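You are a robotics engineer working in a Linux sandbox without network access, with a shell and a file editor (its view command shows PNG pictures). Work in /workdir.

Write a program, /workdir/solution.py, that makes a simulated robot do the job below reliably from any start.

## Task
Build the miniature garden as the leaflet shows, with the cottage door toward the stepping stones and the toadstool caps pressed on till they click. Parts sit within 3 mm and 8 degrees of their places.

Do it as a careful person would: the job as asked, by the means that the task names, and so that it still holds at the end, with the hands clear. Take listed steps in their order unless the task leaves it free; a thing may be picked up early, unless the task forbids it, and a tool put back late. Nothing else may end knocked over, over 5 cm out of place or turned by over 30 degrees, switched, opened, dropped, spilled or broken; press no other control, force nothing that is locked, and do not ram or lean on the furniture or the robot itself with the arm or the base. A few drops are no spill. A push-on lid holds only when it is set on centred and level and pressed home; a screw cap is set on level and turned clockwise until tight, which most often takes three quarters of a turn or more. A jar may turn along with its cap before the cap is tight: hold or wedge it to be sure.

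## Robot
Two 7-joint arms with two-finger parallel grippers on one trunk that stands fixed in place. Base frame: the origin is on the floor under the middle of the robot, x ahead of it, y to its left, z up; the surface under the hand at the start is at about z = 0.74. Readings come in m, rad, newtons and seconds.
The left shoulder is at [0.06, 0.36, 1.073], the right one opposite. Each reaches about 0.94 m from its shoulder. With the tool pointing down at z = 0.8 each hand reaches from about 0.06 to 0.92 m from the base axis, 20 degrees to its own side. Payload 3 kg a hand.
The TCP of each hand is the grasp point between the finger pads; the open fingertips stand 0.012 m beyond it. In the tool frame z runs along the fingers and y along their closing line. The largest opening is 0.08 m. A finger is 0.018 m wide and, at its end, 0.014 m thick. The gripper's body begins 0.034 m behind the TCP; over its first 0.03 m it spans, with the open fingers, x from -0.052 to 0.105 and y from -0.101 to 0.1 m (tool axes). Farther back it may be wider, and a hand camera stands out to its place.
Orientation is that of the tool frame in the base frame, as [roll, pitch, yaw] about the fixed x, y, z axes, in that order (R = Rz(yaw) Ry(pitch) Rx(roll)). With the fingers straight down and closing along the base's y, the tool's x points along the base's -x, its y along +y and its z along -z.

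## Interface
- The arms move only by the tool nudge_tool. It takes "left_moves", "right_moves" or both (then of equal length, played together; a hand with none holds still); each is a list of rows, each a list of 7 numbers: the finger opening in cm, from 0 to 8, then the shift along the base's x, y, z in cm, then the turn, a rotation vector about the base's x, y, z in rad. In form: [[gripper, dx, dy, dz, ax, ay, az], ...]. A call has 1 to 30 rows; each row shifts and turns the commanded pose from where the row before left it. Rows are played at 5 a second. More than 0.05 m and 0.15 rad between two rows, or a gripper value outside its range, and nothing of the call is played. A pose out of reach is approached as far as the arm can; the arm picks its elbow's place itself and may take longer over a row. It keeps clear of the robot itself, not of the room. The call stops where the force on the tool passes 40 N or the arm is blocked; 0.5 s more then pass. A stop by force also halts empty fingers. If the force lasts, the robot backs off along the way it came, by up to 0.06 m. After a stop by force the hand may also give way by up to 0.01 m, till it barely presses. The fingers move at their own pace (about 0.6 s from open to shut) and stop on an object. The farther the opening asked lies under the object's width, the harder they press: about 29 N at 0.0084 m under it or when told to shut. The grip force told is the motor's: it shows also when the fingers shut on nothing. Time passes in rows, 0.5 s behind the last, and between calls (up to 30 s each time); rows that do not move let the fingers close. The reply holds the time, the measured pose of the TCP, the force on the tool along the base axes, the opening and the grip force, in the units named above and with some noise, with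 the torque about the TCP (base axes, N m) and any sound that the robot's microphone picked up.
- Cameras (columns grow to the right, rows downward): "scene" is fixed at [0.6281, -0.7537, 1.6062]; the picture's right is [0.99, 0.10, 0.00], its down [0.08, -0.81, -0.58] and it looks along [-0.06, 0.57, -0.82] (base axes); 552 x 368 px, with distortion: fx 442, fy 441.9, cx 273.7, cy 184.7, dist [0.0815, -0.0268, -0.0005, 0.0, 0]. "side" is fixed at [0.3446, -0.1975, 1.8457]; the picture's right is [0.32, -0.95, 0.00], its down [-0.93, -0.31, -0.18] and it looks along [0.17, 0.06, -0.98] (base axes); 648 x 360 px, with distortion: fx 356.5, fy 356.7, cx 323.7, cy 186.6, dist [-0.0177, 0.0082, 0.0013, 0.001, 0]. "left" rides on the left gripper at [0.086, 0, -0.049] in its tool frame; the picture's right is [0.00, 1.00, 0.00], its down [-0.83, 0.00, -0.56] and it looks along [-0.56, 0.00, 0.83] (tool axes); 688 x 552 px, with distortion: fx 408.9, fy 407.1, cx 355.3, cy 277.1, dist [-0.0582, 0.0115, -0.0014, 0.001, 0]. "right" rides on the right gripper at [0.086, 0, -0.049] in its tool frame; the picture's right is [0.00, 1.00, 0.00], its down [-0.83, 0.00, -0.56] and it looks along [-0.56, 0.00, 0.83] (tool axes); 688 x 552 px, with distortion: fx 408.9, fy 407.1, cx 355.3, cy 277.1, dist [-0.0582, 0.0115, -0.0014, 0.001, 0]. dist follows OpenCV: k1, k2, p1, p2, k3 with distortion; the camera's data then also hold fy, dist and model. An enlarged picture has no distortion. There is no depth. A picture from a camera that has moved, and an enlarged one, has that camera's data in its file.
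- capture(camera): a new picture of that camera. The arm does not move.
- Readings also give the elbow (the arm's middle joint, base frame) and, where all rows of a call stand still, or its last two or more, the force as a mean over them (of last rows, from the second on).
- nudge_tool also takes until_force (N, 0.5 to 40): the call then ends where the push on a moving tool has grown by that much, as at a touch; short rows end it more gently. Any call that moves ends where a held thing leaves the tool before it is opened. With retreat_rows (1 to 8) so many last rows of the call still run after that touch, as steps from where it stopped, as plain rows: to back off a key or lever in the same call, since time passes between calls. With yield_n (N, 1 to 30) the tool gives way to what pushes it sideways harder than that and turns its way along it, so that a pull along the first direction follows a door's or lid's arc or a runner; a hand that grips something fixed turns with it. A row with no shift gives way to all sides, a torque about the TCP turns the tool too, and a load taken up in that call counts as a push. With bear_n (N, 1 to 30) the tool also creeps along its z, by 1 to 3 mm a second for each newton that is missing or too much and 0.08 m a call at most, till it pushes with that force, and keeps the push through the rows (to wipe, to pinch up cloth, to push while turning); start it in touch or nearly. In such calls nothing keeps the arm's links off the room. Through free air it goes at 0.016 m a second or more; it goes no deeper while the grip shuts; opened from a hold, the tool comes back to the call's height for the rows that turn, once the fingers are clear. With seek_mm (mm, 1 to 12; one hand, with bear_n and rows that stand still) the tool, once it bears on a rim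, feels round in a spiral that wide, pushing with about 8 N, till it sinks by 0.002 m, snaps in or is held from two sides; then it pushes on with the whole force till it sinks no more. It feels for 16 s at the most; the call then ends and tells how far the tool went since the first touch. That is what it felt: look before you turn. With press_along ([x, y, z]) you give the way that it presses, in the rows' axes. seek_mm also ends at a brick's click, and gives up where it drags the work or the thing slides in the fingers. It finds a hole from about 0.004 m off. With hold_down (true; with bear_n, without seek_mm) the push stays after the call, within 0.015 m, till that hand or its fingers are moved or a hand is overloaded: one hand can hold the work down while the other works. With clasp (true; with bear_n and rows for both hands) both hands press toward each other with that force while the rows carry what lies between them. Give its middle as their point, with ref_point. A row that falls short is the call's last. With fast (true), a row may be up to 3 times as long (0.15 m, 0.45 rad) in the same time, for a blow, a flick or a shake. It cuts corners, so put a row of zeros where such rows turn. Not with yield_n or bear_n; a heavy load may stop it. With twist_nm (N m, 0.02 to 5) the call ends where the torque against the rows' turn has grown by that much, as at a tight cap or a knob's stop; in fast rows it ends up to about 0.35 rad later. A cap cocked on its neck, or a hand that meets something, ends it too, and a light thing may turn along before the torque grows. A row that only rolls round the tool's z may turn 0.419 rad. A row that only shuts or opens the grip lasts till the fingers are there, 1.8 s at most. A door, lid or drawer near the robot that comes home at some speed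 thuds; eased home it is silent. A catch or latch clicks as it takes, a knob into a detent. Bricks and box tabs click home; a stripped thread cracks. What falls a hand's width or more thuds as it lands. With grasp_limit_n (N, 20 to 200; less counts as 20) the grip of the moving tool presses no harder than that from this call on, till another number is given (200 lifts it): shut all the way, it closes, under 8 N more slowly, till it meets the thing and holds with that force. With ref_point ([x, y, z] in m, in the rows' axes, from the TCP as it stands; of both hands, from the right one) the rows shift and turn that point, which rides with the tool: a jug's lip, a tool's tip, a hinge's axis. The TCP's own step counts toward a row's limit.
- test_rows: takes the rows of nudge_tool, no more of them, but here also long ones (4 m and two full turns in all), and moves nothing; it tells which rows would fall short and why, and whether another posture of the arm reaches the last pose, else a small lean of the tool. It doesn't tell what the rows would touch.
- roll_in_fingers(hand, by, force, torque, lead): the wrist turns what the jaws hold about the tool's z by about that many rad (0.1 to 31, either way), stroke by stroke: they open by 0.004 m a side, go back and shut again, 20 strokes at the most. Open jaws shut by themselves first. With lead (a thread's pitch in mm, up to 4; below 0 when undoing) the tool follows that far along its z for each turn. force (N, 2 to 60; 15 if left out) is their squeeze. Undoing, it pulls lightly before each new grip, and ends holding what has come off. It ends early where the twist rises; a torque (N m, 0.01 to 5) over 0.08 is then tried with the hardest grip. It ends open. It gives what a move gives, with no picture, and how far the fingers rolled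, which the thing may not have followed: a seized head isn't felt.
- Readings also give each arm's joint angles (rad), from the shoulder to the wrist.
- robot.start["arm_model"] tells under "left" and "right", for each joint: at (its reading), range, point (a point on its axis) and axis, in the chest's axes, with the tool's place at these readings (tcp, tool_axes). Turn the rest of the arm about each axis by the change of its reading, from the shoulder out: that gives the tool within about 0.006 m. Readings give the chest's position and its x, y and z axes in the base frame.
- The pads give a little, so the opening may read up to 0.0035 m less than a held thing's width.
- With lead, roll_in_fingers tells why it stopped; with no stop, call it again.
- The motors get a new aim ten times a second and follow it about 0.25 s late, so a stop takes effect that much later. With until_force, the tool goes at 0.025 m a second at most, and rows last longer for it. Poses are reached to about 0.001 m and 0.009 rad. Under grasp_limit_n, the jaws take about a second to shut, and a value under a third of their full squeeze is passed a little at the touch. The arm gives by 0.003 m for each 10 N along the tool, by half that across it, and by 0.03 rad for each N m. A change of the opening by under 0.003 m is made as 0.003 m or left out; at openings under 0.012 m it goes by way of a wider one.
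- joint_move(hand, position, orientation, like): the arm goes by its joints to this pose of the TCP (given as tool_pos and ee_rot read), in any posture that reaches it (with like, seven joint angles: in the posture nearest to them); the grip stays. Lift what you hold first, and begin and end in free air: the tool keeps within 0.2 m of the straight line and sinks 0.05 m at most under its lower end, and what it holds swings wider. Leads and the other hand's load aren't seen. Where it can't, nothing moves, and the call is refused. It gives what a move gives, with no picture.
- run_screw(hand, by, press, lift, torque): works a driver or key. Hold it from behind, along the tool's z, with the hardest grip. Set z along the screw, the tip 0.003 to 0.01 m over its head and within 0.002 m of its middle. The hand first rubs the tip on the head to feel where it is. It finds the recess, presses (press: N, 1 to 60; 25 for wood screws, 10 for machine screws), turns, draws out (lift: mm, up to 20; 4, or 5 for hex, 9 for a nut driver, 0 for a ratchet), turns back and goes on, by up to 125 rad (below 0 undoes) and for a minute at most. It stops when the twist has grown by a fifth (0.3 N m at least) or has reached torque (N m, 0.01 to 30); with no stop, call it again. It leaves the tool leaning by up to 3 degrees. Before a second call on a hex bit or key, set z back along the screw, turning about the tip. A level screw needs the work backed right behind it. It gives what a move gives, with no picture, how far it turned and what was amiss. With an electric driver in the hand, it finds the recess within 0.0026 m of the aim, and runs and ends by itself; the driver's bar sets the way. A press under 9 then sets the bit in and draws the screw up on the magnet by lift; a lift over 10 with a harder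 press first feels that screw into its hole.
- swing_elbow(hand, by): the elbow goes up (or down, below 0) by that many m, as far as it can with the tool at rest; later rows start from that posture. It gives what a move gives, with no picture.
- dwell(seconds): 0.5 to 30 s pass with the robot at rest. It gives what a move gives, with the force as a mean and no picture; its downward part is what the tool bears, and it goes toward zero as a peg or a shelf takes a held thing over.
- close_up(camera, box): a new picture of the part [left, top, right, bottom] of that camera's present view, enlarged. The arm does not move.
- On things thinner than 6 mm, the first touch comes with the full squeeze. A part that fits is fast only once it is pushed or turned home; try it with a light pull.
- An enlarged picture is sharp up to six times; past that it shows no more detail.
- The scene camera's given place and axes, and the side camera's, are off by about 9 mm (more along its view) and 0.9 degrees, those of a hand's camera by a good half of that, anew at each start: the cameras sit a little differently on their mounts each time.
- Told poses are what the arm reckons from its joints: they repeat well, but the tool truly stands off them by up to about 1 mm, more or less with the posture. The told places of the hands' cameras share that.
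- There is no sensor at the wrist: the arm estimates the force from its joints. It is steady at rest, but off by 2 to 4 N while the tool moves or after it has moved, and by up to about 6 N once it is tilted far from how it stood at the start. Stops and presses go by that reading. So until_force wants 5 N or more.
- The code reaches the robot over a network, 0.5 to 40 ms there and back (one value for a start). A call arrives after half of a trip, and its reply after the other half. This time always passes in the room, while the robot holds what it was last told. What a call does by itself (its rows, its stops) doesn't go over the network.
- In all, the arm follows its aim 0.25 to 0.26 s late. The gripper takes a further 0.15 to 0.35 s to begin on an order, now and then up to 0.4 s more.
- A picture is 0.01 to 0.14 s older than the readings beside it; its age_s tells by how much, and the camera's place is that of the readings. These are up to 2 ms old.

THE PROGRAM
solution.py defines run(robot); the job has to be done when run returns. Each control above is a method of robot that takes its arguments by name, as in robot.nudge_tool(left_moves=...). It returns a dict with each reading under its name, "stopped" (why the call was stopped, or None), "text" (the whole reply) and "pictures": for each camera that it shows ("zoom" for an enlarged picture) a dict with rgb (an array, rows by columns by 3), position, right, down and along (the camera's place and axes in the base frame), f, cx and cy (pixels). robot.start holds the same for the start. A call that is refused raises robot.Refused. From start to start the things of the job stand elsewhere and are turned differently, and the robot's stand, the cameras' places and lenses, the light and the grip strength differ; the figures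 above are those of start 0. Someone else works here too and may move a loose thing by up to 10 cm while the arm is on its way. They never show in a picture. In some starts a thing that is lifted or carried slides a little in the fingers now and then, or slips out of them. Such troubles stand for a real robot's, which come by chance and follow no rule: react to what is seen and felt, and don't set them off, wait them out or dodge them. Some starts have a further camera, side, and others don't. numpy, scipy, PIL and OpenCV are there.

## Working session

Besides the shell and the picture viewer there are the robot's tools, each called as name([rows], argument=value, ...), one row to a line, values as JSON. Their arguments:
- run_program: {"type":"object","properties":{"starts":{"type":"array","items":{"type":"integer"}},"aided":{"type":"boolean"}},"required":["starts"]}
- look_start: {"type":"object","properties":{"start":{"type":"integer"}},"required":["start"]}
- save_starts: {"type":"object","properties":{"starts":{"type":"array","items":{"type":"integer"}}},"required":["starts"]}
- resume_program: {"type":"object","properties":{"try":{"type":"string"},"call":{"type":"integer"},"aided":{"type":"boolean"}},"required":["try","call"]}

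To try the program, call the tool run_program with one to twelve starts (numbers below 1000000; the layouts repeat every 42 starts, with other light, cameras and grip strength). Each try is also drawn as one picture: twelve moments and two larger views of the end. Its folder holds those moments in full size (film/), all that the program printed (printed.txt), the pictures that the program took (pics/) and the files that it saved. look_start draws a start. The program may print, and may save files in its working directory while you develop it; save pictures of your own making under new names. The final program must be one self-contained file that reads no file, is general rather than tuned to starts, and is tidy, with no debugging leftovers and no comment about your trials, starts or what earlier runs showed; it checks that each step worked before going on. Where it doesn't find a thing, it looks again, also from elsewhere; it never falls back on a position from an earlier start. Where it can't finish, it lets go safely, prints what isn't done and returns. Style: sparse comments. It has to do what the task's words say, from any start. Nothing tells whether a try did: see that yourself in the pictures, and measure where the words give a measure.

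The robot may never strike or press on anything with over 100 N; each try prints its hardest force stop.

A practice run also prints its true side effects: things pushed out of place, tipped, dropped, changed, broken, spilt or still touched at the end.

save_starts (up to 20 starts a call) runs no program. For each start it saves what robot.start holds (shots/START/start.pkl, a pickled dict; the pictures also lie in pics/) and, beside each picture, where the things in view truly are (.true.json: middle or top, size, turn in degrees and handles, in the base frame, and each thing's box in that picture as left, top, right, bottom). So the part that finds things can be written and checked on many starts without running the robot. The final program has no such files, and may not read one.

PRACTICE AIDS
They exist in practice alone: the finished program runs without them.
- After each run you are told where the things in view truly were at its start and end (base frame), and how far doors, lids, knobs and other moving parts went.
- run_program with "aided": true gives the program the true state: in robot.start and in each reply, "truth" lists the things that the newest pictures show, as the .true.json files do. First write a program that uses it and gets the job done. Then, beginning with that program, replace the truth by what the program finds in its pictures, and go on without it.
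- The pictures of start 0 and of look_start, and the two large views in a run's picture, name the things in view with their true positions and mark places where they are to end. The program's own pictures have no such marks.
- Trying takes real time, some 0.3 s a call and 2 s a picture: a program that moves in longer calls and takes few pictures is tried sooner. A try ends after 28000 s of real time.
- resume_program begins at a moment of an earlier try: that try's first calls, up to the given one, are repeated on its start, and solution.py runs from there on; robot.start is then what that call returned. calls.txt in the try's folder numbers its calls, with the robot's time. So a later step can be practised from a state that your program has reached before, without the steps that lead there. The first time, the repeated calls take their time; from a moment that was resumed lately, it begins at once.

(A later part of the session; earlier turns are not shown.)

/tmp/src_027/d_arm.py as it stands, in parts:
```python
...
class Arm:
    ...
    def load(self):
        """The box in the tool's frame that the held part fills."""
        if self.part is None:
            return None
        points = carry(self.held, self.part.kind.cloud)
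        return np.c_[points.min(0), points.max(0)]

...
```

```bash
cd /workdir; cat src/e_plan.py; awk '/^448 refit/,0' runs/031_start36/notes.txt | head -90
```

```text
# ---------------------------------------------------------------- clearance and grasps

LEANING = 0.55  # The tilt up to which a part still counts as standing.
ALOFT = pose(UP * 2000)  # A pose at which nothing is in a hand's way.


class Room:
    """What the hand must keep off: a cloud of points, a level floor, the garden's base and the wall.

    leeway is added to all clearances, so that a plan under way is not given up over a small correction.
    """

    def __init__(self, floor, wall, base, clouds, leeway):
        self.floor, self.wall, self.base, self.leeway = floor, wall, base, leeway
        self.cloud = np.vstack([*clouds, carry(base, BASE_CLOUD)]).astype(np.float32)
        self.tree = cKDTree(self.cloud)

    def height(self, points):
        slab = (abs(carry(inv(self.base), points) - SLAB.middle) - SLAB.high + SLAB.middle).max(-1)
        return np.minimum(np.minimum(points[..., 2] - self.floor, slab), self.wall - points[..., 0])

    def gap(self, tools, opening):
        """For each tool pose the gap under the fingertips."""
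        return self.height(fingertips(tools, opening)).min(1)

    def clearance(self, tool, opening, boxes):
        room = min(60, self.height(carry(tool, corners(boxes))).min())
        near = self.tree.query_ball_point(carry(tool, (15, 0, -100)), 185)
        return min(room, hand_distance(carry(inv(tool), self.cloud[near]), opening, boxes)) if near else room

    def judge(self, chain, tools, opening, load=None):
        """Room round hand and arm, gap under the fingertips and slack of the joints, for each tool pose."""
        tools, opening = np.array(tools), np.broadcast_to(opening, len(tools))
        q, slack = chain.solve(tools)
        room, gap, ok = np.full(len(tools), -1.0), self.gap(tools, opening), slack > 0
        if ok.any():
            boxes = chain.body if load is None else np.vstack([chain.body, [load]])
            room[ok] = [self.clearance(tool, width, boxes) for tool, width in zip(tools[ok], opening[ok])]
            balls = chain.balls(q[ok])
            free = np.minimum(self.tree.query(balls, distance_upper_bound=120)[0], self.height(balls)).min(1) - 55
            room[ok] = np.minimum(room[ok], free) + self.leeway
        return room, gap, slack

    def inward(self, arm, start, level):
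        """The end of a free ramp that leads a hand from the rim of its reach in and up to the level, or None."""
        out = (start[:3, 3] - arm.chain.shoulder) * (1, 1, 0)
        _, (lean,), (yaw,) = arm.chain.split(start[None])
        for veer in (0, 0.4, -0.4) if norm(out) > 760 else ():
            place = start[:3, 3] + turn(UP * veer) @ unit(out) * (680 - norm(out)) + UP * max(0, level - start[2, 3])
            poses = [start, *arm.chain.between(start, pose(place, turn(0.4 * lean) @ hand_rot(yaw)), 15, 0.065)]
            room, _, slack = self.judge(arm.chain, poses, arm.opening, arm.load())
            if room.min() > np.clip(room[0] - 1, 3, 12) and slack.min() > min(slack[0] / 2, 0.1):
                return poses[-1]
        return None

    def route(self, arm, goal, opening, margin=18):
        """Poses that lead the arm to the goal through free air, with this margin away from their ends, or None."""
        start, chain, load = arm.aim, arm.chain, arm.load()
        ends, gaps, slacks = self.judge(chain, [start, goal], opening, load)
        ends, hub = np.minimum(ends, gaps), np.array([480, 200 * arm.sign, 0])

        def raised(T, z):
            return shifted(T, UP * max(0, z - T[2, 3]))

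        def drawn_in(T, z):
            out = (T[:3, 3] - chain.shoulder) * (1, 1, 0)
            return shifted(raised(T, z), -out * max(0, 1 - 520 / norm(out)))

        def at_hub(T, z):
            return pose(hub + UP * z, T[:3, :3])

        level = max(start[2, 3], goal[2, 3])
        for z, via in [(0, raised), (level, raised), *itertools.product((870, 930, 1000, 1070), (raised, at_hub, drawn_in))]:
            stops = [start, raised(start, z), via(start, z), via(goal, z), raised(goal, z), goal]
            legs = [chain.between(a, b, 15, 0.065) for a, b in zip(stops, stops[1:]) if norm(a - b) > 1e-6] or [[goal]]
            poses = np.array(sum(legs, []))
            away = norm(poses[:, None, :3, 3] - [start[:3, 3], goal[:3, 3]], axis=2)
            room, gap, slack = self.judge(chain, poses, opening, load)
            need = np.minimum((ends - 1.5 + 0.15 * away).min(1), margin)
            if ((np.minimum(room, gap) > need) & (slack > min(0, slacks[0] - 0.01)) | (away[:, 0] < 50) & (slacks[0] <= 0)).all():
                return [T for leg in legs for T in leg[::-2][::-1] + leg[-1:]][:-1]
        return None


class Grasp:
    """The tool's pose in a part's frame; grasps of one family differ only by a symmetry of the part.

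    A grasp without a family is a pinch: it may turn and push the part, and has a way in of its own, given as
    offsets from the tool's pose, from the inside out.
    """

    def __init__(self, tool, width, cost, family, opening=None):
        self.tool, self.width, self.cost, self.family, self.way = tool, width, cost, family, None
        self.opening = min(max(width + 10, 16), 80) if opening is None else opening
        self.release = max(width + 6, 14) if opening is None else 80


def sunk(pitch):
    """How far the fingertips reach below the middle of the pads."""
    return 8.4 * abs(np.cos(pitch)) + 8 * abs(np.sin(pitch))


def grasps_of(room, part):
    """The grasps with the pads flat on the part that keep the fingertips off what it stands or lies on."""
    found, lies = [], tilt_of(part.T) > LEANING
    for directions, width, height, lowest, shifts, penalty in part.kind.grips:
        level = [d for d in directions if abs(part.T[2, :2] @ (np.cos(rad(d)), np.sin(rad(d)))) < (0.15 if lies else 0.36)]
        for direction, pitch, shift in itertools.product(level, range(-180, 180, 5 if lies else 10), shifts):
            R = hand_rot(rad(direction - 90), rad(pitch))
            slant = deg(np.arccos(np.clip(-part.T[2, :3] @ R[:, 2], -1, 1)))
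            if slant < 65:
                pads = turn(UP * rad(direction - 90)) @ (shift, 0, max(height, lowest + sunk(rad(pitch))))
                cost = penalty + (slant / 25) ** 2 + slant / 30 + abs(shift) / 20 + 10 * abs(part.T[2, :3] @ R[:, 1])
                family = (width, height, pitch, shift, direction % round(deg(part.kind.period)) if part.kind.keyed else 0)
                grasp = Grasp(pose(pads - PAD_AHEAD * R[:, 2], R), width, cost, family)
                lift = max(0, 1.7 - room.gap([part.T @ grasp.tool], grasp.opening)[0])
                grasp.tool = shifted(grasp.tool, lift * part.T[2, :3])
                if lift < 9 and box_distance(carry(inv(grasp.tool), part.kind.cloud).T, BODY).min() > 4:
                    found.append(grasp)
    return found


def pinches_of(room, chain, part, rng):
    """Level grasps from any side, off the middle too, for a part that stands where no proper grasp fits.

    They are drawn by chance, then round after round near the best so far of each direction; gives costs and grasps.
    """
    kind, points = part.kind, carry(part.T, part.kind.cloud)
    floor, top = points[:, 2].min(), points[:, 2].max()
    low, high = np.array([(-7, 7), (-0.8, 1.2), (-5, 5), (-2, 2), (-0.3, 1), *[pm(0.35)] * 3]).T
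    draws, best = rng.uniform(low, high, (20000, 8)), {}
    for spread in (1, 1, 1, 0.7, 0.5, 0.3, 0.3):
        yaw, pitch, shift, aside, height = draws[:, :5].T
        lowest = floor + sunk(pitch) + 2
        pads = carry(part.T, kind.shape.middle + draws[:, 5:] * (kind.shape.high - kind.shape.low))
        pads += np.c_[np.cos(yaw), np.sin(yaw), 0 * yaw] * shift[:, None]
        pads[:, 2] = np.maximum(lowest, lowest + (top - 2 - lowest) * height)
        tools = np.array([pose(p, hand_rot(a, b)) @ pose(-PAD_AHEAD * UP) for p, a, b in zip(pads, yaw, pitch)])
        reached = np.nonzero(chain.solve(tools)[1] > 0)[0][:2500]
        grasps = [pinch_at(chain, part, tools[k], aside[k] - np.clip(aside[k], -1, 1)) for k in reached]
        merit, held = np.full((len(grasps), 2), np.inf), [n for n, grasp in enumerate(grasps) if grasp]
        if held:
            free, gap, slack = room.judge(chain, [part.T @ grasps[n].tool for n in held], [grasps[n].opening for n in held])
            merit[held] = np.c_[3 * tightness(free, gap, slack) + [grasps[n].cost for n in held], -free]
        for k, grasp, (cost, stuck) in zip(reached, grasps, merit):
            direction = wrap(yaw[k]) // 0.1, pitch[k] // 0.1
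            if (cost, stuck) <= best.get(direction, (np.inf, np.inf))[:2]:
                best[direction] = cost, stuck, draws[k], grasp
        if not best:
            break
        noise = spread * rng.normal(0, (0.06, 0.06, 2, 0.5, 0.2, 0.12, 0.12, 0.12), (4000, 8))
        draws = np.clip(rng.choice([draw for _, _, draw, _ in best.values()], 4000) + noise, low, high)
    return sorted(((cost, grasp) for cost, _, _, grasp in best.values() if np.isfinite(cost)), key=lambda found: found[0])


def pinch_at(chain, part, tool, aside):
    """The pinch near a tool pose, or None if the pads find no hold; aside: how far off centre it is, from -1 to 1."""
    kind, tool, sides, normals = part.kind, inv(part.T) @ tool, [], []
    for sign in (-1, 1):
        eye = carry(tool, (0, 1e4 * sign, 0))
        depth, _, normal = kind.shape.cast(eye, unit(carry(tool, PAD) - eye))
        sides.append(sign * (1e4 - depth.min()))
        normals.append(normal[depth.argmin()])
    width = sides[1] - sides[0]
    if not (3 < width < 70 and normals[0] @ normals[1] < -0.75 and max(normals @ part.T[2, :3]) < 0.25):
        return None
    push = aside * (70 - width) / 2
    tool, opening = tool @ pose((0, np.mean(sides) + push, 0)), width + 10 + 2 * abs(push)
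    if hand_distance(carry(inv(tool), kind.cloud), opening, chain.body) < 3:
        return None
    lever = norm(carry(inv(tool), kind.weight)[[0, 2]] - (0, PAD_AHEAD))
    steady = min(kind.tipping, 1 if tilt_of(part.T) < LEANING else 0.4)
    cost = abs(push) / 6 / steady ** 2 + 4 * np.arccos(min(normals[1] @ tool[:3, 1], 1)) + lever / 6
    return Grasp(tool, width, cost + 20 / np.isfinite(depth).sum(), None, opening)


def standoff(tool, rise):
    """Where the hand stops to look, short of a pose that it will come down on."""
    return shifted(tool, UP * rise - 30 * tool[:3, 2])


def tightness(free, gap, slack):
    return np.where((free > 2) & (gap > 1), np.maximum(0, 10 - free) / 4 + np.maximum(0, 0.25 - slack) * 2, np.inf)


def prices(room, chain, tools, openings, rise):
    """What it costs to come down on each tool pose, counting tight places; infinite where it cannot be done."""
    tools, cost = np.array(tools), np.zeros(len(tools))
    openings = np.broadcast_to(openings, len(tools))
    for weight, at in ((2, tools), (1, [shifted(t, UP * rise / 2) for t in tools]), (1, [standoff(t, rise) for t in tools])):
        ok = np.nonzero(np.isfinite(cost))[0]
        if len(ok):
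            cost[ok] += weight * tightness(*room.judge(chain, np.array(at)[ok], openings[ok]))
    return cost


def way_price(room, chain, part, grasp, way):
    """What it costs to come to a grasp along the way."""
    stops = [shifted(part.T @ grasp.tool, offset) for offset in [0, *way]]
    poses = [stops[0], *(T for a, b in zip(stops, stops[1:]) for T in chain.between(a, b, 10, 1))]
    if min(hand_distance(carry(inv(T) @ part.T, part.kind.cloud), grasp.opening, chain.body) for T in poses) < 2:
        return np.inf
    return 4 * tightness(*room.judge(chain, poses, grasp.opening)).max()


def ways_in(tool):
    back, side = -tool[:3, 2], tool[:3, 1]
    for last in (back * 45, UP * 35, back * 25, UP * 16):
        for first in (back, UP, side, -side, back / 3 + side, back / 3 - side):
            yield [last / 2, last, last + 100 * first]


def passing(room, giver, taker, kind, tool, opening):
    """How a part with a tool at this pose in its frame can go to the other hand: cost, pose in the air and new grasp."""
    away = [tool @ pose(-UP * d) for d in (0, 10, 20)]
    hand, ways = hand_cloud(opening, giver.body + (-3, 3)), []
    hand = np.vstack([carry(tool, hand), *(carry(T, hand[hand[:, 2] > -20]) for T in away[1:])])

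    def spare(grasp, width, depths=(0, 10, 20, 40)):
        return min(hand_distance(carry(inv(grasp.tool @ pose(-UP * d)), hand), width, taker.body) for d in depths)

    if min(hand_distance(carry(inv(T), kind.cloud), opening, giver.body) for T in away) > 1:
        for grasp in sorted(grasps_of(room, Part(kind, ALOFT)), key=lambda grasp: grasp.cost)[:400]:
            facing = -tool[:3, 2] @ grasp.tool[:3, 2]
            if facing < 0.8 and spare(grasp, grasp.width, (0,)) > 1 and (free := spare(grasp, grasp.opening)) > 2.5:
                ways.append((grasp.cost + max(0, 6 - free) + 6 * max(facing, 0), grasp))
            if len(ways) == 60:
                break
    leans = [Rotation.from_euler("yxz", a, degrees=True).as_matrix()
             for a in itertools.product((20, 40, 55), (-8, 0, 8), (-20, 0, 20))]
    for cost, grasp in sorted(ways, key=lambda way: way[0])[:30]:
        one, other = tool[:3, 2], grasp.tool[:3, 2]
        y, z = unit(other - one) * np.sign(giver.shoulder[1]), -unit(other + one)
        poses = np.array([pose((x, 0, 940), R @ [np.cross(y, z), y, z]) for R in leans for x in (480, 560, 640)])
        tools = [(chain, poses @ T @ pose(-UP * d)) for chain, T in ((giver, tool), (taker, grasp.tool)) for d in (0, 70)]
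        slack = np.min([np.minimum(chain.solve(T)[1], -2 * T[:, 2, 2]) for chain, T in tools], axis=0)
        if slack.max() > 0.2:
            wider = (width for width in np.minimum(grasp.opening + np.array([18, 12, 6]), 80) if spare(grasp, width) > 4)
            grasp.opening = next(wider, grasp.opening)
            return cost + 10 * max(0, 0.4 - slack.max()), poses[slack.argmax()], grasp
    return np.inf, None, None


def resting(kind, tool, opening, attitude):
    """The pose nearest to the attitude in which a hand can leave a part on the floor z = 0, and how far it leans."""
    for lean in rad(sorted(range(-120, 121, 4), key=abs)):
        T = pose(rot=attitude @ turn(tool[:3, 1] * lean))
        T[2, 3] = -carry(T, kind.shape.points)[:, 2].min()
        drop = max(0, 1.5 - fingertips([T @ tool], opening)[..., 2].min(), 5 - carry(T @ tool, corners(BODY))[:, 2].min())
        if drop < 3:
            return shifted(T, UP * drop), abs(lean)
    return T, np.inf
448 refit picket fence [502.84  74.32 746.61] [-0.06  0.19  0.81] [-1.98 -1.93 -0.8 ] 0.81
448 chosen 17.5 ('left', array([502.84,  74.32, 746.61]), (54, 20, -110, 0, 0))
451 refit picket fence [503.02  74.11 746.62] [ 0.18 -0.21  0.01] [0.8  1.71 0.65] 0.9
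454 grip 52.7 54 [-0.2 -4.   0.6] [-0.63  0.58  0.63]
454 lift 1 False
456 held [ 2.66 -1.06 -3.16] [0.1  9.32 0.02] tilt 109.23 0.86
456 hand over [640.   0. 940.] (4, 19, 0, 0, 90) [-0.32 -0.86 -0.39] [-0.32  0.86 -0.39]
459 held [ 1.58 -0.91 -1.85] [-0.01  5.27  0.07] tilt 70.93 0.9
460 swing [ 2.41 -1.11 -1.96  1.74  0.3   0.96  0.47] [0.14 0.63 0.02 1.66 1.22 1.44 0.04]
464 taken 11.0 4 [ 2.7 -1.1  3.9] [ 2.65 -0.94 -2.17  1.73  0.64  0.93  0.28] [-0.11  0.78  0.56  1.57  0.9   1.15 -1.35]
465 MISHAP the picket fence was not taken over
467 STEP 9 picket fence
468 held [-0.53  0.1  -0.09] [0.03 0.05 0.18] tilt 71.07 0.86
468 stage 58.23 [540.    40.   746.98] 96.0
470 swing [ 0.05  0.61  0.46  2.04  0.38  0.67 -2.06] [ 0.49  0.56  0.01  2.01  0.73  0.79 -2.27]
473 hover1 [ 0.02  0.13 26.19] [ 0.7 -3.3  2.1]
474 hover [ 0.12  0.03 26.29] [ 0.8 -3.3  2. ]
475 stopped stopped in row 18 (left hand): the force on the tool changed by as much as was asked; the commanded pose now lies on the row's line, as far along as the tool got [ 2.3 -2.6  1.7] 52.8
475 down [ 0.39  0.04 -0.03] [ 2.3 -2.6  1.7] 
485 lawn [ 564. -176.  740.] -95.0 0.49
485 lawn [ 564. -173.  740.] -95.0 0.33
485 lawn [ 564. -176.  740.] -95.0 0.54
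485 sighting picket fence [537.46  32.85 745.93] -35.07 97.4 1.52
485 STEP 9 picket fence
485 chosen inf None
489 refit picket fence [537.25  32.84 746.71] [-0.2  -0.01  0.78] [1.16 0.14 0.07] 0.9
489 chosen 17.54 ('left', array([537.25,  32.84, 746.71]), (54, 20, -110, 0, 0))
491 refit picket fence [537.35  32.91 746.53] [ 0.1   0.07 -0.18] [-0.33 -0.06 -0.06] 0.9
494 grip 52.8 54 [-0.5 -1.1  1.3] [ 0.05  0.13 -0.11]
494 lift 1 False
497 held [ 0.16 -0.08 -1.65] [ 0.18 14.05 -0.17] tilt 112.36 0.84
497 hand over [640.   0. 940.] (4, 19, 0, 0, 90) [-0.3  -0.88 -0.36] [-0.3   0.88 -0.36]
499 held [ 3.1  -1.2  -2.42] [-0.11  3.13  0.04] tilt 70.94 0.88
499 MISHAP the picket fence has shifted in the hand
500 STEP 9 picket fence
501 held [ 1.2  -1.12 -0.99] [-0.    1.09  0.02] tilt 71.74 0.87
501 stage 58.26 [540.    40.   748.46] 100.0
502 stopped stopped in row 19 (left hand): the held thing left the tool; the commanded pose is now the measured one [ 1.5 -2.4  2.1] 4.6
502 MISHAP the left arm was stopped: stopped in row 19 (left hand): the held thing left the tool; the commanded pose is now the measured one
510 lawn [ 564. -176.  740.] -95.0 0.45
510 lawn [ 564. -176.  740.] -95.0 0.31
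510 lawn [ 564. -176.  740.] -95.0 0.56
510 sighting picket fence [560.12  32.1  739.49] 125.53 0.0 1.51
519 swing [ 2.14 -0.45 -1.79  2.22 -0.57  0.9  -1.04] [ 0.31  0.1  -0.    2.25 -0.    0.79 -1.44]
534 lawn [ 564. -176.  740.] -95.0 0.66
534 base [ 0.16 -0.1   0.19] 0.02 0.69
534 base [-0.03  0.09  0.09] -0.03 0.77
534 base [-0.19 -0.07 -0.01] 0.02 0.67
534 base [ 0.49 -0.08 -0.11] 0.01 0.73
534 refit fir top [616.28 -85.5  804.13] [ 0.06 -0.05  0.08] [-0.03 -0.14 -0.1 ] 0.85
534 refit chimney [ 604.99 -158.62  809.29] [-0.1   0.04  0.09] [0.13 0.04 0.07] 0.82
534 refit footbridge [ 521.17 -206.97  750.54] [ 0.13 -0.16  0.25] [ 0.1  -0.16 -0.01] 0.74
534 refit lamp post [ 536.37 -277.67  749.86] [-0.09  0.11  0.25] [-0.02  0.12  0.26] 0.87
534 refit picket fence [504.73 -82.67 750.57] [ 0.17 -0.18  0.12] [-0.03 -0.09 -0.02] 0.9
534 STEP 9 picket fence
534 chosen 4.93 ('right', array([560.12,  32.1 , 739.49]), (4, 26, 0, 19, 90))
535 swing [ 2.86 -1.1  -1.97  1.8  -1.15  1.12 -0.86] [ 0.69  0.57  0.    1.89  0.    0.69 -1.5 ]
538 refit picket fence [560.34  32.25 740.03] [0.22 0.14 0.55] [-0.   -0.   -0.14] 0.83
541 grip 3.5 4 [-0.4 -2.8  1.9] [-0.26  0.36  0.17]
541 lift 1 False
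543 held [-0.09 -0.   -0.39] [ 0.05  0.01 -0.23] tilt 0.37 0.98
544 swing [ 2.17 -1.19 -1.86  2.02 -1.33  1.16 -0.56] [ 0.19  0.46 -0.    2.13 -0.01  0.55 -1.3 ]
547 base [-0.04 -0.25  0.39] -0.01 0.77
548 held [0.37 0.23 0.07] [ 0.04 -0.06  0.05] tilt 0.12 0.96
549 hover1 [-0.35 -0.46 10.12] [ 0.3 -0.5  1.4]
550 hover [ 0.65 -0.26 10.12] [-0.6 -0.2  0.9]
551 stopped stopped in row 8 (right hand): the force on the tool changed by as much as was asked; the commanded pose now lies on the row's line, as far along as the tool got [-0.3 -0.8  1.8] 3.5
551 down [ 0.49  0.2  -0.12] [-0.3 -0.8  1.8] thud
556 refit picket fence [ 622.69 -272.35  750.81] [0.2  0.1  0.34] [ 0.02  0.09 -0.18] 0.97
556 STEP 10 toadstool stem
556 chosen 1.5 ('right', array([ 630.11, -404.06,  739.4 ]), (17, 18.5, 20, 0, 0))
557 swing [ 2.39 -0.81 -2.36  1.75 -0.56  1.22  0.36] [-0.08  0.62  0.    1.78  0.    1.1   0.01]
560 refit toadstool stem [ 630.8  -403.75  739.45] [0.69 0.31 0.05] [-0. -0.  0.] 0.9
563 grip 15.0 17 [ 0.2 -0.4  0.6] [ 0.24 -0.35  0.13]
563 lift 1 False
565 held [-0.07  0.41 -0.52] [-0.   -0.57 -0.01] tilt 0.51 0.93
567 swing [ 2.7  -0.85 -2.07  2.13 -1.46  1.01 -0.99] [ 0.56  0.45 -0.02  2.2  -0.78  0.46 -1.29]
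570 base [-0.09  0.25 -0.07] -0.01 0.57
571 held [ 0.08 -0.24 -0.32] [-0.08 -0.13 -0.07] tilt 0.26 0.93
572 hover1 [ 0.13 -0.05 10.26] [-0.3 -0.3  3.1]
573 hover [-0.44  0.03  9.74] [ 0.  -0.2  2.2]
574 stopped stopped in row 8 (right hand): the force on the tool changed by as much as was asked; the commanded pose now lies on the row's line, as far along as the tool got [ 0.  -1.   3.5] 15.0
574 down [ 0.46 -0.28 -0.25] [ 0.  -1.   3.5] thud
579 refit toadstool stem [555.54 -83.07 750.49] [-0.12 -0.5   0.09] [-0.11 -0.17 -0.  ] 0.93
579 STEP 11 toadstool stem
579 chosen 2.4 ('right', array([ 699.89, -173.42,  739.72]), (17, 18.5, -10, 0, 0))
580 swing [ 2.52 -1.25 -1.94  1.55 -1.04  1.24 -1.69] [ 0.24  0.72  0.    1.62  0.18  0.91 -2.31]
583 refit toadstool stem [ 700.18 -173.58  739.75] [ 0.29 -0.15  0.03] [0. 0. 0.] 0.94
586 grip 15.4 17 [ 1.2 -0.9  1.8] [-0.3  -0.22 -0.47]
586 lift 1 False
```

```bash
cd /workdir; cat src/d_arm.py; cat dev/shim.py
```

```text
# ---------------------------------------------------------------- arms

DOWN = np.diag([-1.0, 1.0, -1.0])
LENS = pose((86, 0, -49), np.array([[0, 1, 0], [-0.8273, 0, -0.5618], [-0.5618, 0, 0.8273]]).T)
LENS[:3, :3] = Rotation.from_matrix(LENS[:3, :3]).as_matrix()
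PAD_AHEAD = 3.6
PAD = np.array(list(itertools.product(np.linspace(-7.5, 7.5, 6), [0], PAD_AHEAD + np.linspace(-7.5, 7.5, 6))))
# Boxes in the right tool's frame (x, y, z ranges); a finger's y counts outward from its pad's face.
FINGER = np.array([[pm(9), (0, 14), (-5, 12)], [pm(10), (8, 21), (-14, -5)], [pm(10.5), (13, 26.5), (-34, -14)]])
BODY = np.array([[pm(21), pm(103), (-60, -34)], [pm(27), pm(105), (-128, -60)], [(-53, -20), pm(18), (-81, -43)],
                 [(78, 112), pm(14), (-81, -46)], [(20, 85), pm(7), (-98, -66)],
                 [pm(46), pm(33), (-260, -90)], [pm(33), pm(46), (-260, -90)], [pm(30), (-92, 0), (-158, -110)]])


def hand_rot(yaw, pitch=0.0, roll=0.0):
    """Fingers down, turned by yaw; pitch swings them about their closing line, toward the camera's side if above 0."""
    return turn(UP * yaw) @ turn((roll, 0, 0)) @ turn((0, pitch, 0)) @ DOWN


def corners(boxes):
    return np.array([p for b in boxes for p in itertools.product(*b)], float)


def box_distance(points, boxes):
    best = np.full(points[0].shape, np.inf, np.float32)
    for b in np.asarray(boxes, np.float32):
        squared = sum(np.maximum(abs(p - (lo + hi) / 2) - (hi - lo) / 2, 0) ** 2 for p, (lo, hi) in zip(points, b))
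        np.minimum(best, squared, out=best)
    return np.sqrt(best)


def hand_distance(points, opening, boxes):
    """The least distance of points in the tool's frame from the fingers and the boxes."""
    x, y, z = points.T.astype(np.float32)
    return min(box_distance((x, y, z), boxes).min(), box_distance((x, abs(y) - np.float32(opening / 2), z), FINGER).min())


def hand_cloud(opening, boxes):
    """Points spread over the fingers and the boxes."""
    finger = FINGER + [[0], [opening / 2], [0]]
    pieces = [(b, 3.0) for b in (*finger, *finger * [[1], [-1], [1]])] + [(b, 8.0) for b in boxes]
    return np.vstack([skin(Shape([box(*b, "")]), spacing) for b, spacing in pieces])


def fingertips(tools, opening):
    """The corners of both fingertips, for each tool pose."""
    tools = np.array(tools)
    tips = corners([[pm(8), (0, 14), (-5, 12)]]) + np.multiply.outer(np.broadcast_to(opening, len(tools)), [[0, 0.5, 0]])
    return np.hstack([tips, tips * (1, -1, 1)]) @ tools[:, :3, :3].transpose(0, 2, 1) + tools[:, None, :3, 3]


def fingers_shape(opening, swell=0.0):
    half, solids = opening / 2, []
    for s in (-1, 1):
        solids += [box(pm(9 + swell), (s * (half - swell), s * (half + 14.5 + swell)), (-5.5 - swell, 12.3 + swell), "black"),
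                   prism([(s * (half + y), z) for y, z in ((7 - swell, -4), (15 + swell, -4), (19 - swell, -23),
                                                           (27 + swell, -23))], pm(10.5 + swell), 0, "white"),
                   box(pm(10.5 + swell), (s * (half + 13 - swell), s * (half + 27 + swell)), (-36, -22), "white")]
    return Shape(solids)


class Chain:
    """The kinematics of one arm, for many poses at once; balked: poses that the arm has failed to get to."""

    def __init__(self, model, chest):
        self.rest, self.limits = np.array(model["at"]), np.array(model["range"])
        self.points = carry(chest, np.array(model["point"]) * 1000)
        self.axes = unit(np.array(model["axis"])) @ chest[:3, :3].T
        axes = Rotation.from_matrix(np.array(model["tool_axes"]).T).as_matrix()
        self.tool = chest @ pose(np.array(model["tcp"]) * 1000, axes)
        self.shoulder, self.sense = self.points[0], np.sign(self.axes[0, 2])
        self.body, self.balked = np.sort(BODY * [[1], [self.sense], [1]]), []

    def forward(self, q):
        R, t = np.tile(np.eye(3), (len(q), 1, 1)), np.zeros((len(q), 3))
        points, axes = [], []
        for point, axis, angle in zip(self.points, self.axes, (q - self.rest).T):
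            points.append(R @ point + t)
            axes.append(R @ axis)
            R = R @ turn(np.outer(angle, axis))
            t = points[-1] - R @ point
        return R @ self.tool[:3, :3], R @ self.tool[:3, 3] + t, np.stack(points, 1), np.stack(axes, 1)

    def split(self, tools):
        """Bearing from the shoulder, lean of the tool, and its turn as the last joint would have to make it."""
        wrist = tools[:, :3, 3] - 210 * tools[:, :3, 2] - self.shoulder
        bearing = np.arctan2(wrist[:, 1], wrist[:, 0])
        z = tools[:, :3, 2]
        lean = unit(np.cross(-UP, z)) * np.arccos(np.clip(-z[:, 2:], -1, 1))
        x = np.einsum("nji,nj->ni", turn(lean), tools[:, :3, 0])
        middle = bearing - self.sense * self.limits[6].mean()
        return bearing, lean, middle + wrap(np.arctan2(-x[:, 1], -x[:, 0]) - middle)

    def solve(self, tools):
        """Joint angles with the elbow up, and the slack to their limits, a straight elbow or wrist, and the other arm."""
        bearing, _, yaw = self.split(tools)
        q = np.tile([0, 0.4, 0, 1.8, 0, 0.9, 0], (len(tools), 1))
        q[:, 0], q[:, 6] = self.sense * bearing, self.sense * (bearing - yaw)
        ease = np.array([1, 1, 0.15, 1, 1, 1, 1])
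        for _ in range(25):
            R, p, points, axes = self.forward(q)
            miss = np.c_[(tools[:, :3, 3] - p) / 300, Rotation.from_matrix(tools[:, :3, :3] @ R.transpose(0, 2, 1)).as_rotvec()]
            J = np.concatenate([np.cross(axes, p[:, None] - points) / 300, axes], 2) * ease[:, None]
            step = ease * (J @ np.linalg.solve(J.transpose(0, 2, 1) @ J + 1e-3 * np.eye(6), miss[..., None]))[..., 0]
            q += step / np.maximum(1, abs(step).max(1, keepdims=True) / 0.4)
            q[:, 3] = np.maximum(q[:, 3], 0.5)
        slack = np.minimum(q - self.limits[:, 0], self.limits[:, 1] - q).min(1) - 0.08
        hand = corners(self.body) @ tools[:, :2, :3].transpose(0, 2, 1) + tools[:, None, :2, 3]
        apart = norm(hand - self.shoulder[:2] * (1, -1), axis=2).min(1) / 150 - 1
        slack = np.min([slack, q[:, 3] - 0.58, 2 * (q[:, 5] * np.cos(q[:, 4]) - 0.12), apart], axis=0)
        balks = sum(distances(tools, T) < 40 for T in self.balked)
        return q, np.where((norm(miss, axis=1) < 0.004) & (balks < 2), slack, -1)

    def balls(self, q):
        """Centres of the balls, 55 mm in radius, that cover the wrist and the forearm."""
        _, _, points, axes = self.forward(q)
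        wrist, elbow, side = points[:, 5], points[:, 3], axes[:, 5]
        along = [wrist + (elbow - wrist) * k for k in (0, 0.2, 0.4)]
        return np.stack([*(p + s * side for p in along for s in (0, 65 * self.sense)), elbow, (wrist + elbow) / 2], 1)

    def between(self, a, b, spacing, angle):
        """Poses from a (left out) to b, turning the way round that the last joint allows."""
        _, lean, yaw = self.split(np.array([a, b]))
        swing = abs(yaw[1] - yaw[0]) + norm(lean[1] - lean[0])
        n = int(max(norm(b[:3, 3] - a[:3, 3]) / spacing, swing / angle)) + 1
        return [pose(a[:3, 3] + k * (b[:3, 3] - a[:3, 3]),
                     turn(lean[0] + k * (lean[1] - lean[0])) @ hand_rot(yaw[0] + k * (yaw[1] - yaw[0])))
                for k in np.arange(1, n + 1) / n]


class Mishap(Exception):
    """Something is not as planned; the step is begun again. where: a place that needs a fresh look."""

    def __init__(self, what, where=None):
        super().__init__(what)
        self.where = where


class Impasse(Exception):
    """The job cannot be finished."""


class Arm:
    """One arm with its hand and camera.

    aim is the commanded pose, tool the measured one, trail the way by which it came from free air; held is the pose
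    of the part in the tool's frame, lens that of the camera as it is told, and mount takes it to the true one;
    offset takes what the arm tells into the frame that both arms share; tint is the mat's colour in this camera.
    """

    def __init__(self, robot, side):
        start = robot.start
        chest = pose(np.array(start["chest position"]) * 1000, np.array(start["chest axes"]).T)
        self.robot, self.side, self.sign = robot, side, 1 if side == "left" else -1
        self.chain = Chain(start["arm_model"][side], chest)
        self.rest = pose((600, 560 * self.sign, 1100), hand_rot(0))
        self.lens, self.mount, self.offset, self.bias, self.gaps = LENS, np.eye(4), np.zeros(3), np.zeros(3), []
        self.part, self.grasp, self.held, self.attitude = None, None, None, None
        self.grip, self.heard, self.misses, self.tint = 80.0, "", 0, np.zeros(3)
        self.read(start)
        self.aim, self.trail = self.tool, []

    def read(self, reply):
        rot = Rotation.from_euler("xyz", reply[self.side + "_ee_rot"]).as_matrix()
        self.tool = pose(np.array(reply[self.side + "_tool_pos"]) * 1000 + self.bias, rot)
        self.opening = reply[self.side + "_opening"] * 1000
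        self.force = np.array(reply[self.side + "_ft_force"])
        self.joints = np.array(reply[self.side + "_joint angles"])
        self.elbow = np.array(reply[self.side + "_elbow"]) * 1000
        self.heard += str(reply.get("heard", ""))

    def bearing(self, place):
        return np.arctan2(*(place - self.chain.shoulder)[1::-1])

    def rebias(self, by):
        self.bias, self.tool, self.aim = self.bias + by, shifted(self.tool, by), shifted(self.aim, by)

    def reconcile(self, camera):
        """Splits the gaps between the told places of camera and tool into a bias of the readings and a shift of the lens."""
        gap = camera[:3, 3] - (self.tool @ LENS)[:3, 3] + self.bias - self.offset
        self.gaps.append(np.c_[np.eye(3), camera[:3, :3], gap])
        rows = np.vstack([*self.gaps, 0.1 * np.eye(6, 7)])
        self.rebias(np.linalg.lstsq(rows[:, :6], rows[:, 6], rcond=None)[0][:3] + self.offset - self.bias)
        self.lens = inv(self.tool) @ camera

    def play(self, poses, grip=None, **options):
        """Moves through the poses, one row each; returns why it was stopped, or None."""
        self.grip = self.grip if grip is None else grip
        for first in range(0, len(poses), 30):
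            way = [self.aim, *poses[first:first + 30]]
            rows = [[self.grip / 10, *(b[:3, 3] - a[:3, 3]) / 10, *turn_of(b @ inv(a))] for a, b in zip(way, way[1:])]
            reply = self.robot.nudge_tool(**{self.side + "_moves": np.array(rows).tolist()}, **options)
            self.read(reply)
            self.aim = way[-1]
            if reply["stopped"] or norm(self.aim[:3, 3] - self.tool[:3, 3]) > 14 + norm(self.force) / 2:
                note("stopped", reply["stopped"], self.force, self.opening)
                self.aim = self.tool
                return reply["stopped"] or "fell short"
        return None

    def settle(self):
        """Takes part of what is left between aim and tool in free air as drift of the aim."""
        gap = np.r_[self.tool[:3, 3] - self.aim[:3, 3], turn_of(self.tool @ inv(self.aim))]
        self.aim = twisted(self.aim, gap * (0.3 if norm(gap[:3]) < 2 else 1), self.aim[:3, 3])

    def raise_elbow(self):
        """Brings the arm back toward the posture for which its way is planned."""
        q, _ = self.chain.solve(self.tool[None])
        if norm(self.chain.forward(q)[2][0, 3] - self.elbow) > 70:
            note("swing", self.joints, q[0])
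            self.read(self.robot.swing_elbow(hand=self.side, by=0.2))
            self.aim = self.tool
            self.play([self.aim] * 2)

    def line(self, *goals, step=12, grip=None, **options):
        poses, last = [], self.aim
        for goal in goals:
            poses += [last] * bool(poses) + self.chain.between(last, goal, step, 0.06)
            last = goal
        return self.play(poses + [last] * (not options), grip, **options)

    def glide(self, *goals, **options):
        stopped = self.line(*goals, **options)
        if stopped:
            raise Mishap(f"the {self.side} arm was stopped: {stopped}", self.tool[:3, 3])
        self.settle()

    def enter(self, goal, grip=None):
        """Goes on into a narrow place."""
        self.glide(goal, step=12 if grip else 5, grip=grip, **({} if grip else {"until_force": 10}))
        self.trail.append(goal)

    def bear(self, goal, force, step=2):
        """Goes toward the goal till the hand pushes with the force."""
        stopped = self.line(goal, step=step, until_force=force)
        if self.part is not None and (self.opening < 1.5 or "left the tool" in str(stopped)):
            raise Mishap(f"the {self.part.kind.name} left the hand")

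    def press(self, tool, force):
        """Pushes straight down at a tool pose, harder and harder, till something snaps or the force is reached."""
        for _ in range(7):
            if "snap" in self.heard or self.force[2] > force:
                break
            drift = (self.tool[:3, 3] - tool[:3, 3]) * (1, 1, 0)
            self.bear(shifted(self.aim, -0.6 * drift - UP * np.clip((force - self.force[2]) / 3, 2, 5)), 20, 1.5)
            note("press", self.tool[:3, 3] - tool[:3, 3], self.force, self.heard)

    def set_grip(self, grip):
        return self.play([self.aim] * 5, grip)

    def load(self):
        """The box in the tool's frame that the held part fills."""
        if self.part is None:
            return None
        points = carry(self.held, self.part.kind.cloud)
        return np.c_[points.min(0), points.max(0)]

    def cloud(self):
        """Points spread over the hand, its load and the forearm."""
        boxes = self.chain.body if self.part is None else [*self.chain.body, self.load()]
        sphere = np.vstack([ring(55 * np.cos(a), 55 * np.sin(a), 16) for a in np.linspace(-1.4, 1.4, 8)])
        balls = self.chain.balls(self.joints[None])[0]
        return np.vstack([carry(self.tool, hand_cloud(self.opening, boxes)), *(balls[:, None] + sphere)])

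    def parked(self):
        return norm(self.aim - self.rest) < 20

    def look(self, points=None):
        """A picture from the hand's camera, enlarged round the points if there are any."""
        if points is None:
            picture = self.robot.capture(camera=self.side)["pictures"][self.side]
        else:
            whole = View(self.robot.start["pictures"][self.side])
            whole.T = self.tool @ self.lens @ self.mount
            pixels = np.clip(whole.project(points), 0, whole.size)
            half = whole.size / 2 * np.clip((np.ptp(pixels, axis=0) / whole.size).max() * 1.1, 0.17, 1)
            middle = np.clip((pixels.min(0) + pixels.max(0)) / 2, half, whole.size - half)
            frame = np.r_[middle - half, middle + half].astype(int).tolist()
            picture = self.robot.close_up(camera=self.side, box=frame)["pictures"]["zoom"]
        view = View(picture, self.mount, self.offset)
        self.reconcile(view.told)
        view.tool, view.tint = self.tool, self.tint
        view.blockers = [(fingers_shape(max(self.opening, 0), 1.0 if self.mount[:3, 3].any() else 5.0), view.tool)]
        if self.part is not None:
            view.blockers.append((self.part.kind.shape, view.tool @ self.held))
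        return view

    def find_load(self):
        """Sees how the part sits between the fingers, where it may have slid and swung; returns whether it was found."""
        kind, now = self.part.kind, self.tool @ self.held
        around = carry(now, corners([kind.bounds(4)]))
        view, unmoved = self.look(around), [(0, 0, aside) for aside in (0, -1.2, 1.2)]
        share, held = self.fit_load(view, unmoved, 1)
        if share < 0.86:
            view = self.look(np.vstack([carry(now, corners([kind.bounds(12)])), around - UP * 28]))
            guesses = itertools.product((0, 8, 16, 24), (0, -0.25, 0.25, -0.5, 0.5, -0.8, 0.8), [0])
            near, far = self.fit_load(view, unmoved, 1), self.fit_load(view, guesses, 2)
            share, held = far if far[0] > max(near[0] + 0.03, 0.72) else near
        note("held", held[:3, 3] - self.held[:3, 3], deg(turn_of(held @ inv(self.held))), "tilt", deg(tilt_of(view.tool @ held)), share, views=[view], part=(kind, view.tool @ held))
        if share > 0.65:
            self.held = held
        return share > 0.65

    def fit_load(self, view, guesses, slack):
        """The best fit, as share and pose in the tool's frame, from guesses of the part's slide, swing and shift aside."""
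        kind, pads, results = self.part.kind, carry(view.tool, (0, 0, PAD_AHEAD)), []
        spread = np.array([1.5 * slack, 0.5, slack, 0.01, 0.04 * slack, 0.015])
        del view.blockers[1:]
        for slide, swing, aside in guesses:
            T = twisted(shifted(view.tool @ self.held, -UP * slide), np.kron((aside, swing), view.tool[:3, 1]), pads)
            T, share = fit([view], kind.edges, T, pads, kind.shape.radius, spread, view.tool[:3, :3])
            results.append((share, inv(view.tool) @ T))
            if share > 0.92:
                break
        return max(results, key=lambda result: result[0])


# ---------------------------------------------------------------- development only
import time as _time, pickle as _pickle, traceback as _tb
np.set_printoptions(precision=2, suppress=True, linewidth=200)
_LOG, _N, _F = [], [0], []


def note(*words, views=(), part=None, edges=None, world=None):
    if not _F:
        _F.append(open("notes.txt", "w"))
    print(_N[0], *[round(float(w), 2) if isinstance(w, (float, np.floating)) else w for w in words], file=_F[0], flush=True)
    if world is not None:
        _pickle.dump({**vars(world), "parts": [(p.kind.name, p.T, p.step) for p in world.parts]}, open("world.pkl", "wb"))
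    for v in views[-1:]:
        fn, T = (part[0].edges, part[1]) if part else edges
        im = v.rgb.copy()
        pts = carry(T, fn(carry(inv(T), v.eye))[0])
        for q in v.project(pts[v.unhidden(pts)]):
            cv2.circle(im, (int(np.clip(q[0], -99, 999) * 8), int(np.clip(q[1], -99, 999) * 8)), 7, (255, 0, 255), -1, cv2.LINE_AA, 3)
        cv2.imwrite("dbg_%03d_%s.jpg" % (_N[0], str(words[0])), im[::-1, ::-1, ::-1])


class _Rec:
    def __init__(self, robot):
        self._r, self.start, self.Refused = robot, robot.start, robot.Refused

    def __getattr__(self, name):
        def call(**k):
            _N[0] += 1
            r = getattr(self._r, name)(**k)
            _LOG.append((name, k, {**r, "pictures": {c: {**p, "rgb": None} for c, p in r.get("pictures", {}).items()}}))
            return r
        return call


def _verdict(rec):
    th = rec.capture(camera="scene")["truth"]
    th = th["things"] if isinstance(th, dict) else th
    P = lambda t: pose((t["centre"][0] * 1000, t["centre"][1] * 1000, t["foot_top_z"][0] * 1000), yaw=rad(t["yaw"]))
    base, bad, worst = [P(t) for t in th if t["name"] == "garden base"][0], [], np.zeros(3)
    for kind, seat, _ in STEPS[:14]:
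        c = [(inv(base @ pose(seat)) @ P(t), t["tilt"]) for t in th if t["name"] == kind.name]
        if not c:
            bad.append(kind.name + " unseen")
            continue
        o, tilt = min(c, key=lambda o: norm(o[0][:3, 3]))
        e = np.array([norm(o[:2, 3]), abs(o[2, 3]), max(tilt, abs(deg(wrap(yaw_of(o), kind.period))) if kind.keyed else 0)])
        if (e > (3, 3, 8)).any():
            bad.append(f"{kind.name} {e.round()}")
        else:
            worst = np.maximum(worst, e)
    print("VERDICT", bad[:3] or "ok", len(bad), worst)


_run = run


def run(robot):
    t = _time.time()
    try:
        rec = _Rec(robot)
        _run(rec)
        if "truth" in robot.start:
            _verdict(rec)
    except Exception:
        print(_tb.format_exc()[-700:])
    finally:
        print("real time", round(_time.time() - t), "cpu", round(_time.process_time()))
        _pickle.dump((robot.start, _LOG), open("log.pkl", "wb"))
```

```bash
cd /workdir; ls runs/031_start36 | head -80 | tr '\n' ' '; cat > /tmp/ho.py <<'EOF'
import pickle, numpy as np
from scipy.spatial.transform import Rotation
np.set_printoptions(precision=2, suppress=True, linewidth=200)
start, log = pickle.load(open('runs/031_start36/log.pkl','rb'))
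for n in (348, 362, 374, 419):
    name,k,r = log[n-1]
    th = r.get('truth'); th = th['things'] if isinstance(th, dict) else th
    print(n, name, [ {a:b for a,b in t.items() if a in ('centre','tilt','yaw','foot_top_z','size','up')} for t in th if 'fence' in t['name']])
    for m in range(n, n+5):
        name,k,r = log[m]
        print('   ', m+1, name, list(k), np.array(r['left_tool_pos'])*1000, Rotation.from_euler('xyz', r['left_ee_rot']).as_matrix()[:,2], r['left_opening'], r['left_ft_force'], '|', np.array(r['right_tool_pos'])*1000, r['right_ft_force'])
EOF
python3 /tmp/ho.py
```

```text
calls.txt dbg_045_refit.jpg dbg_050_held.jpg dbg_052_base.jpg dbg_053_held.jpg dbg_061_refit.jpg dbg_067_refit.jpg dbg_072_held.jpg dbg_074_base.jpg dbg_075_held.jpg dbg_083_refit.jpg dbg_086_refit.jpg dbg_092_held.jpg dbg_094_refit.jpg dbg_096_held.jpg dbg_104_refit.jpg dbg_107_refit.jpg dbg_112_held.jpg dbg_116_refit.jpg dbg_117_held.jpg dbg_125_refit.jpg dbg_127_refit.jpg dbg_132_held.jpg dbg_134_refit.jpg dbg_135_held.jpg dbg_143_refit.jpg dbg_145_refit.jpg dbg_151_held.jpg dbg_153_refit.jpg dbg_155_held.jpg dbg_163_refit.jpg dbg_165_refit.jpg dbg_170_held.jpg dbg_172_base.jpg dbg_173_held.jpg dbg_181_refit.jpg dbg_184_refit.jpg dbg_189_held.jpg dbg_192_base.jpg dbg_193_held.jpg dbg_201_refit.jpg dbg_207_refit.jpg dbg_211_refit.jpg dbg_214_refit.jpg dbg_236_refit.jpg dbg_266_base.jpg dbg_266_refit.jpg dbg_268_refit.jpg dbg_273_held.jpg dbg_275_base.jpg dbg_276_held.jpg dbg_281_base.jpg dbg_282_held.jpg dbg_290_refit.jpg dbg_294_refit.jpg dbg_297_refit.jpg dbg_332_base.jpg dbg_332_refit.jpg dbg_336_refit.jpg dbg_340_refit.jpg dbg_345_held.jpg dbg_348_held.jpg dbg_357_held.jpg dbg_362_held.jpg dbg_370_held.jpg dbg_374_held.jpg dbg_382_held.jpg dbg_405_refit.jpg dbg_408_refit.jpg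 dbg_413_held.jpg dbg_415_held.jpg dbg_417_held.jpg dbg_419_held.jpg dbg_427_held.jpg dbg_448_refit.jpg dbg_451_refit.jpg dbg_456_held.jpg dbg_459_held.jpg dbg_468_held.jpg dbg_489_refit.jpg 348 close_up [{'centre': [0.567, 0.019, 0.948], 'size': [0.056, 0.012, 0.036], 'yaw': 0.0, 'tilt': 67, 'foot_top_z': [0.915, 0.98]}, {'centre': [0.505, -0.082, 0.768], 'size': [0.056, 0.012, 0.036], 'yaw': 86.0, 'tilt': 0, 'foot_top_z': [0.75, 0.786]}]
    349 nudge_tool ['left_moves'] [591.   82.  960.7] [-0.39 -0.88 -0.28] 0.0344 [2.2, -0.7, 1.3] | [575.7  11.9 953.6] [-0.5, -1.1, 1.2]
    350 nudge_tool ['left_moves'] [591.1  82.2 960.8] [-0.38 -0.88 -0.28] 0.0344 [2.3, -1.1, 0.9] | [575.9  11.9 953.6] [-0.6, -1.2, 1.1]
    351 nudge_tool ['left_moves', 'until_force'] [565.6  19.6 943. ] [-0.38 -0.88 -0.27] 0.0344 [4.3, 0.0, 0.2] | [575.9  11.9 953.5] [-0.4, -1.3, 0.8]
    352 nudge_tool ['left_moves'] [565.5  19.5 943. ] [-0.38 -0.88 -0.27] 0.0114 [4.8, -0.1, 1.8] | [575.1  12.2 953.5] [-0.1, -0.9, 0.1]
    353 nudge_tool ['left_moves'] [565.5  19.5 943.1] [-0.38 -0.89 -0.27] 0.0344 [4.6, 0.1, 1.2] | [575.1  12.2 953.5] [-0.3, -1.5, 0.3]
362 close_up [{'centre': [0.648, 0.019, 0.949], 'size': [0.056, 0.012, 0.036], 'yaw': -1.0, 'tilt': 68, 'foot_top_z': [0.917, 0.982]}, {'centre': [0.505, -0.082, 0.768], 'size': [0.056, 0.012, 0.036], 'yaw': 86.0, 'tilt': 0, 'foot_top_z': [0.75, 0.786]}]
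    363 nudge_tool ['left_moves'] [673.8  79.6 963.8] [-0.39 -0.88 -0.27] 0.0344 [3.0, -0.9, 0.4] | [656.9  11.3 955.6] [0.6, -0.8, -0.1]
    364 nudge_tool ['left_moves'] [673.7  79.6 964. ] [-0.39 -0.88 -0.27] 0.0344 [2.9, -0.4, 0.5] | [656.9  11.2 955.7] [0.6, -0.7, 0.2]
    365 nudge_tool ['left_moves', 'until_force'] [647.4  20.1 947.2] [-0.4  -0.88 -0.27] 0.0344 [2.9, -0.8, 0.7] | [656.9  11.3 955.7] [0.6, -0.9, 0.3]
    366 nudge_tool ['left_moves'] [647.3  20.  947.2] [-0.4  -0.87 -0.28] 0.011 [2.5, -1.4, 0.8] | [656.8  11.4 955.7] [1.1, -0.4, 0.0]
    367 nudge_tool ['left_moves'] [647.3  20.  947.2] [-0.4  -0.87 -0.28] 0.034 [2.7, -1.1, 0.5] | [656.9  11.3 955.7] [0.8, -0.8, 0.1]
374 close_up [{'centre': [0.649, 0.019, 0.949], 'size': [0.056, 0.012, 0.036], 'yaw': -1.0, 'tilt': 68, 'foot_top_z': [0.917, 0.982]}, {'centre': [0.505, -0.082, 0.768], 'size': [0.056, 0.012, 0.036], 'yaw': 86.0, 'tilt': 0, 'foot_top_z': [0.75, 0.786]}]
    375 nudge_tool ['left_moves'] [676.5  82.4 965.4] [-0.39 -0.88 -0.27] 0.034 [3.5, 1.3, 1.7] | [657.4  11.5 955.9] [-0.7, 0.5, 2.9]
    376 nudge_tool ['left_moves'] [676.5  82.2 965.1] [-0.39 -0.88 -0.27] 0.034 [3.6, 0.7, 1.8] | [657.5  11.7 955.8] [-0.4, 0.2, 2.6]
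    377 nudge_tool ['left_moves', 'until_force'] [649.5  20.4 945.5] [-0.39 -0.88 -0.27] 0.034 [4.2, -0.3, 0.1] | [657.6  11.6 955.7] [-0.7, 0.5, 2.9]
    378 nudge_tool ['left_moves'] [649.4  20.3 945.5] [-0.39 -0.88 -0.27] 0.0109 [3.9, -0.5, -0.2] | [657.4  11.5 955.8] [0.1, 0.2, 2.6]
    379 nudge_tool ['left_moves'] [649.4  20.3 945.4] [-0.4  -0.88 -0.26] 0.0338 [4.0, -0.3, -0.2] | [657.4  11.5 955.9] [-0.4, 0.0, 2.7]
419 close_up [{'centre': [0.65, 0.018, 0.95], 'size': [0.056, 0.012, 0.036], 'yaw': 0.0, 'tilt': 68, 'foot_top_z': [0.917, 0.982]}, {'centre': [0.505, -0.082, 0.768], 'size': [0.056, 0.012, 0.036], 'yaw': 86.0, 'tilt': 0, 'foot_top_z': [0.75, 0.786]}]
    420 nudge_tool ['left_moves'] [678.5  78.7 969.3] [-0.4  -0.87 -0.28] 0.0344 [3.9, -1.4, -0.3] | [657.4  11.7 954.6] [-1.0, -1.0, 2.0]
    421 nudge_tool ['left_moves'] [678.3  78.9 969.1] [-0.4  -0.87 -0.28] 0.0344 [4.2, -1.2, -0.2] | [657.5  11.7 954.5] [-0.8, -0.7, 2.1]
    422 nudge_tool ['left_moves', 'until_force'] [649.   19.  945.9] [-0.4  -0.87 -0.28] 0.0344 [4.0, -0.4, 1.8] | [657.4  11.7 954.5] [-0.8, -1.0, 1.9]
    423 nudge_tool ['left_moves'] [649.1  19.  946. ] [-0.4  -0.87 -0.28] 0.0112 [4.2, -0.5, 1.8] | [657.5  11.8 954.5] [-0.7, -0.8, 2.1]
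    424 nudge_tool ['left_moves'] [649.1  19.  946. ] [-0.4  -0.87 -0.28] 0.0342 [4.1, -0.6, 1.6] | [657.5  11.8 954.5] [-0.9, -1.0, 2.2]
```

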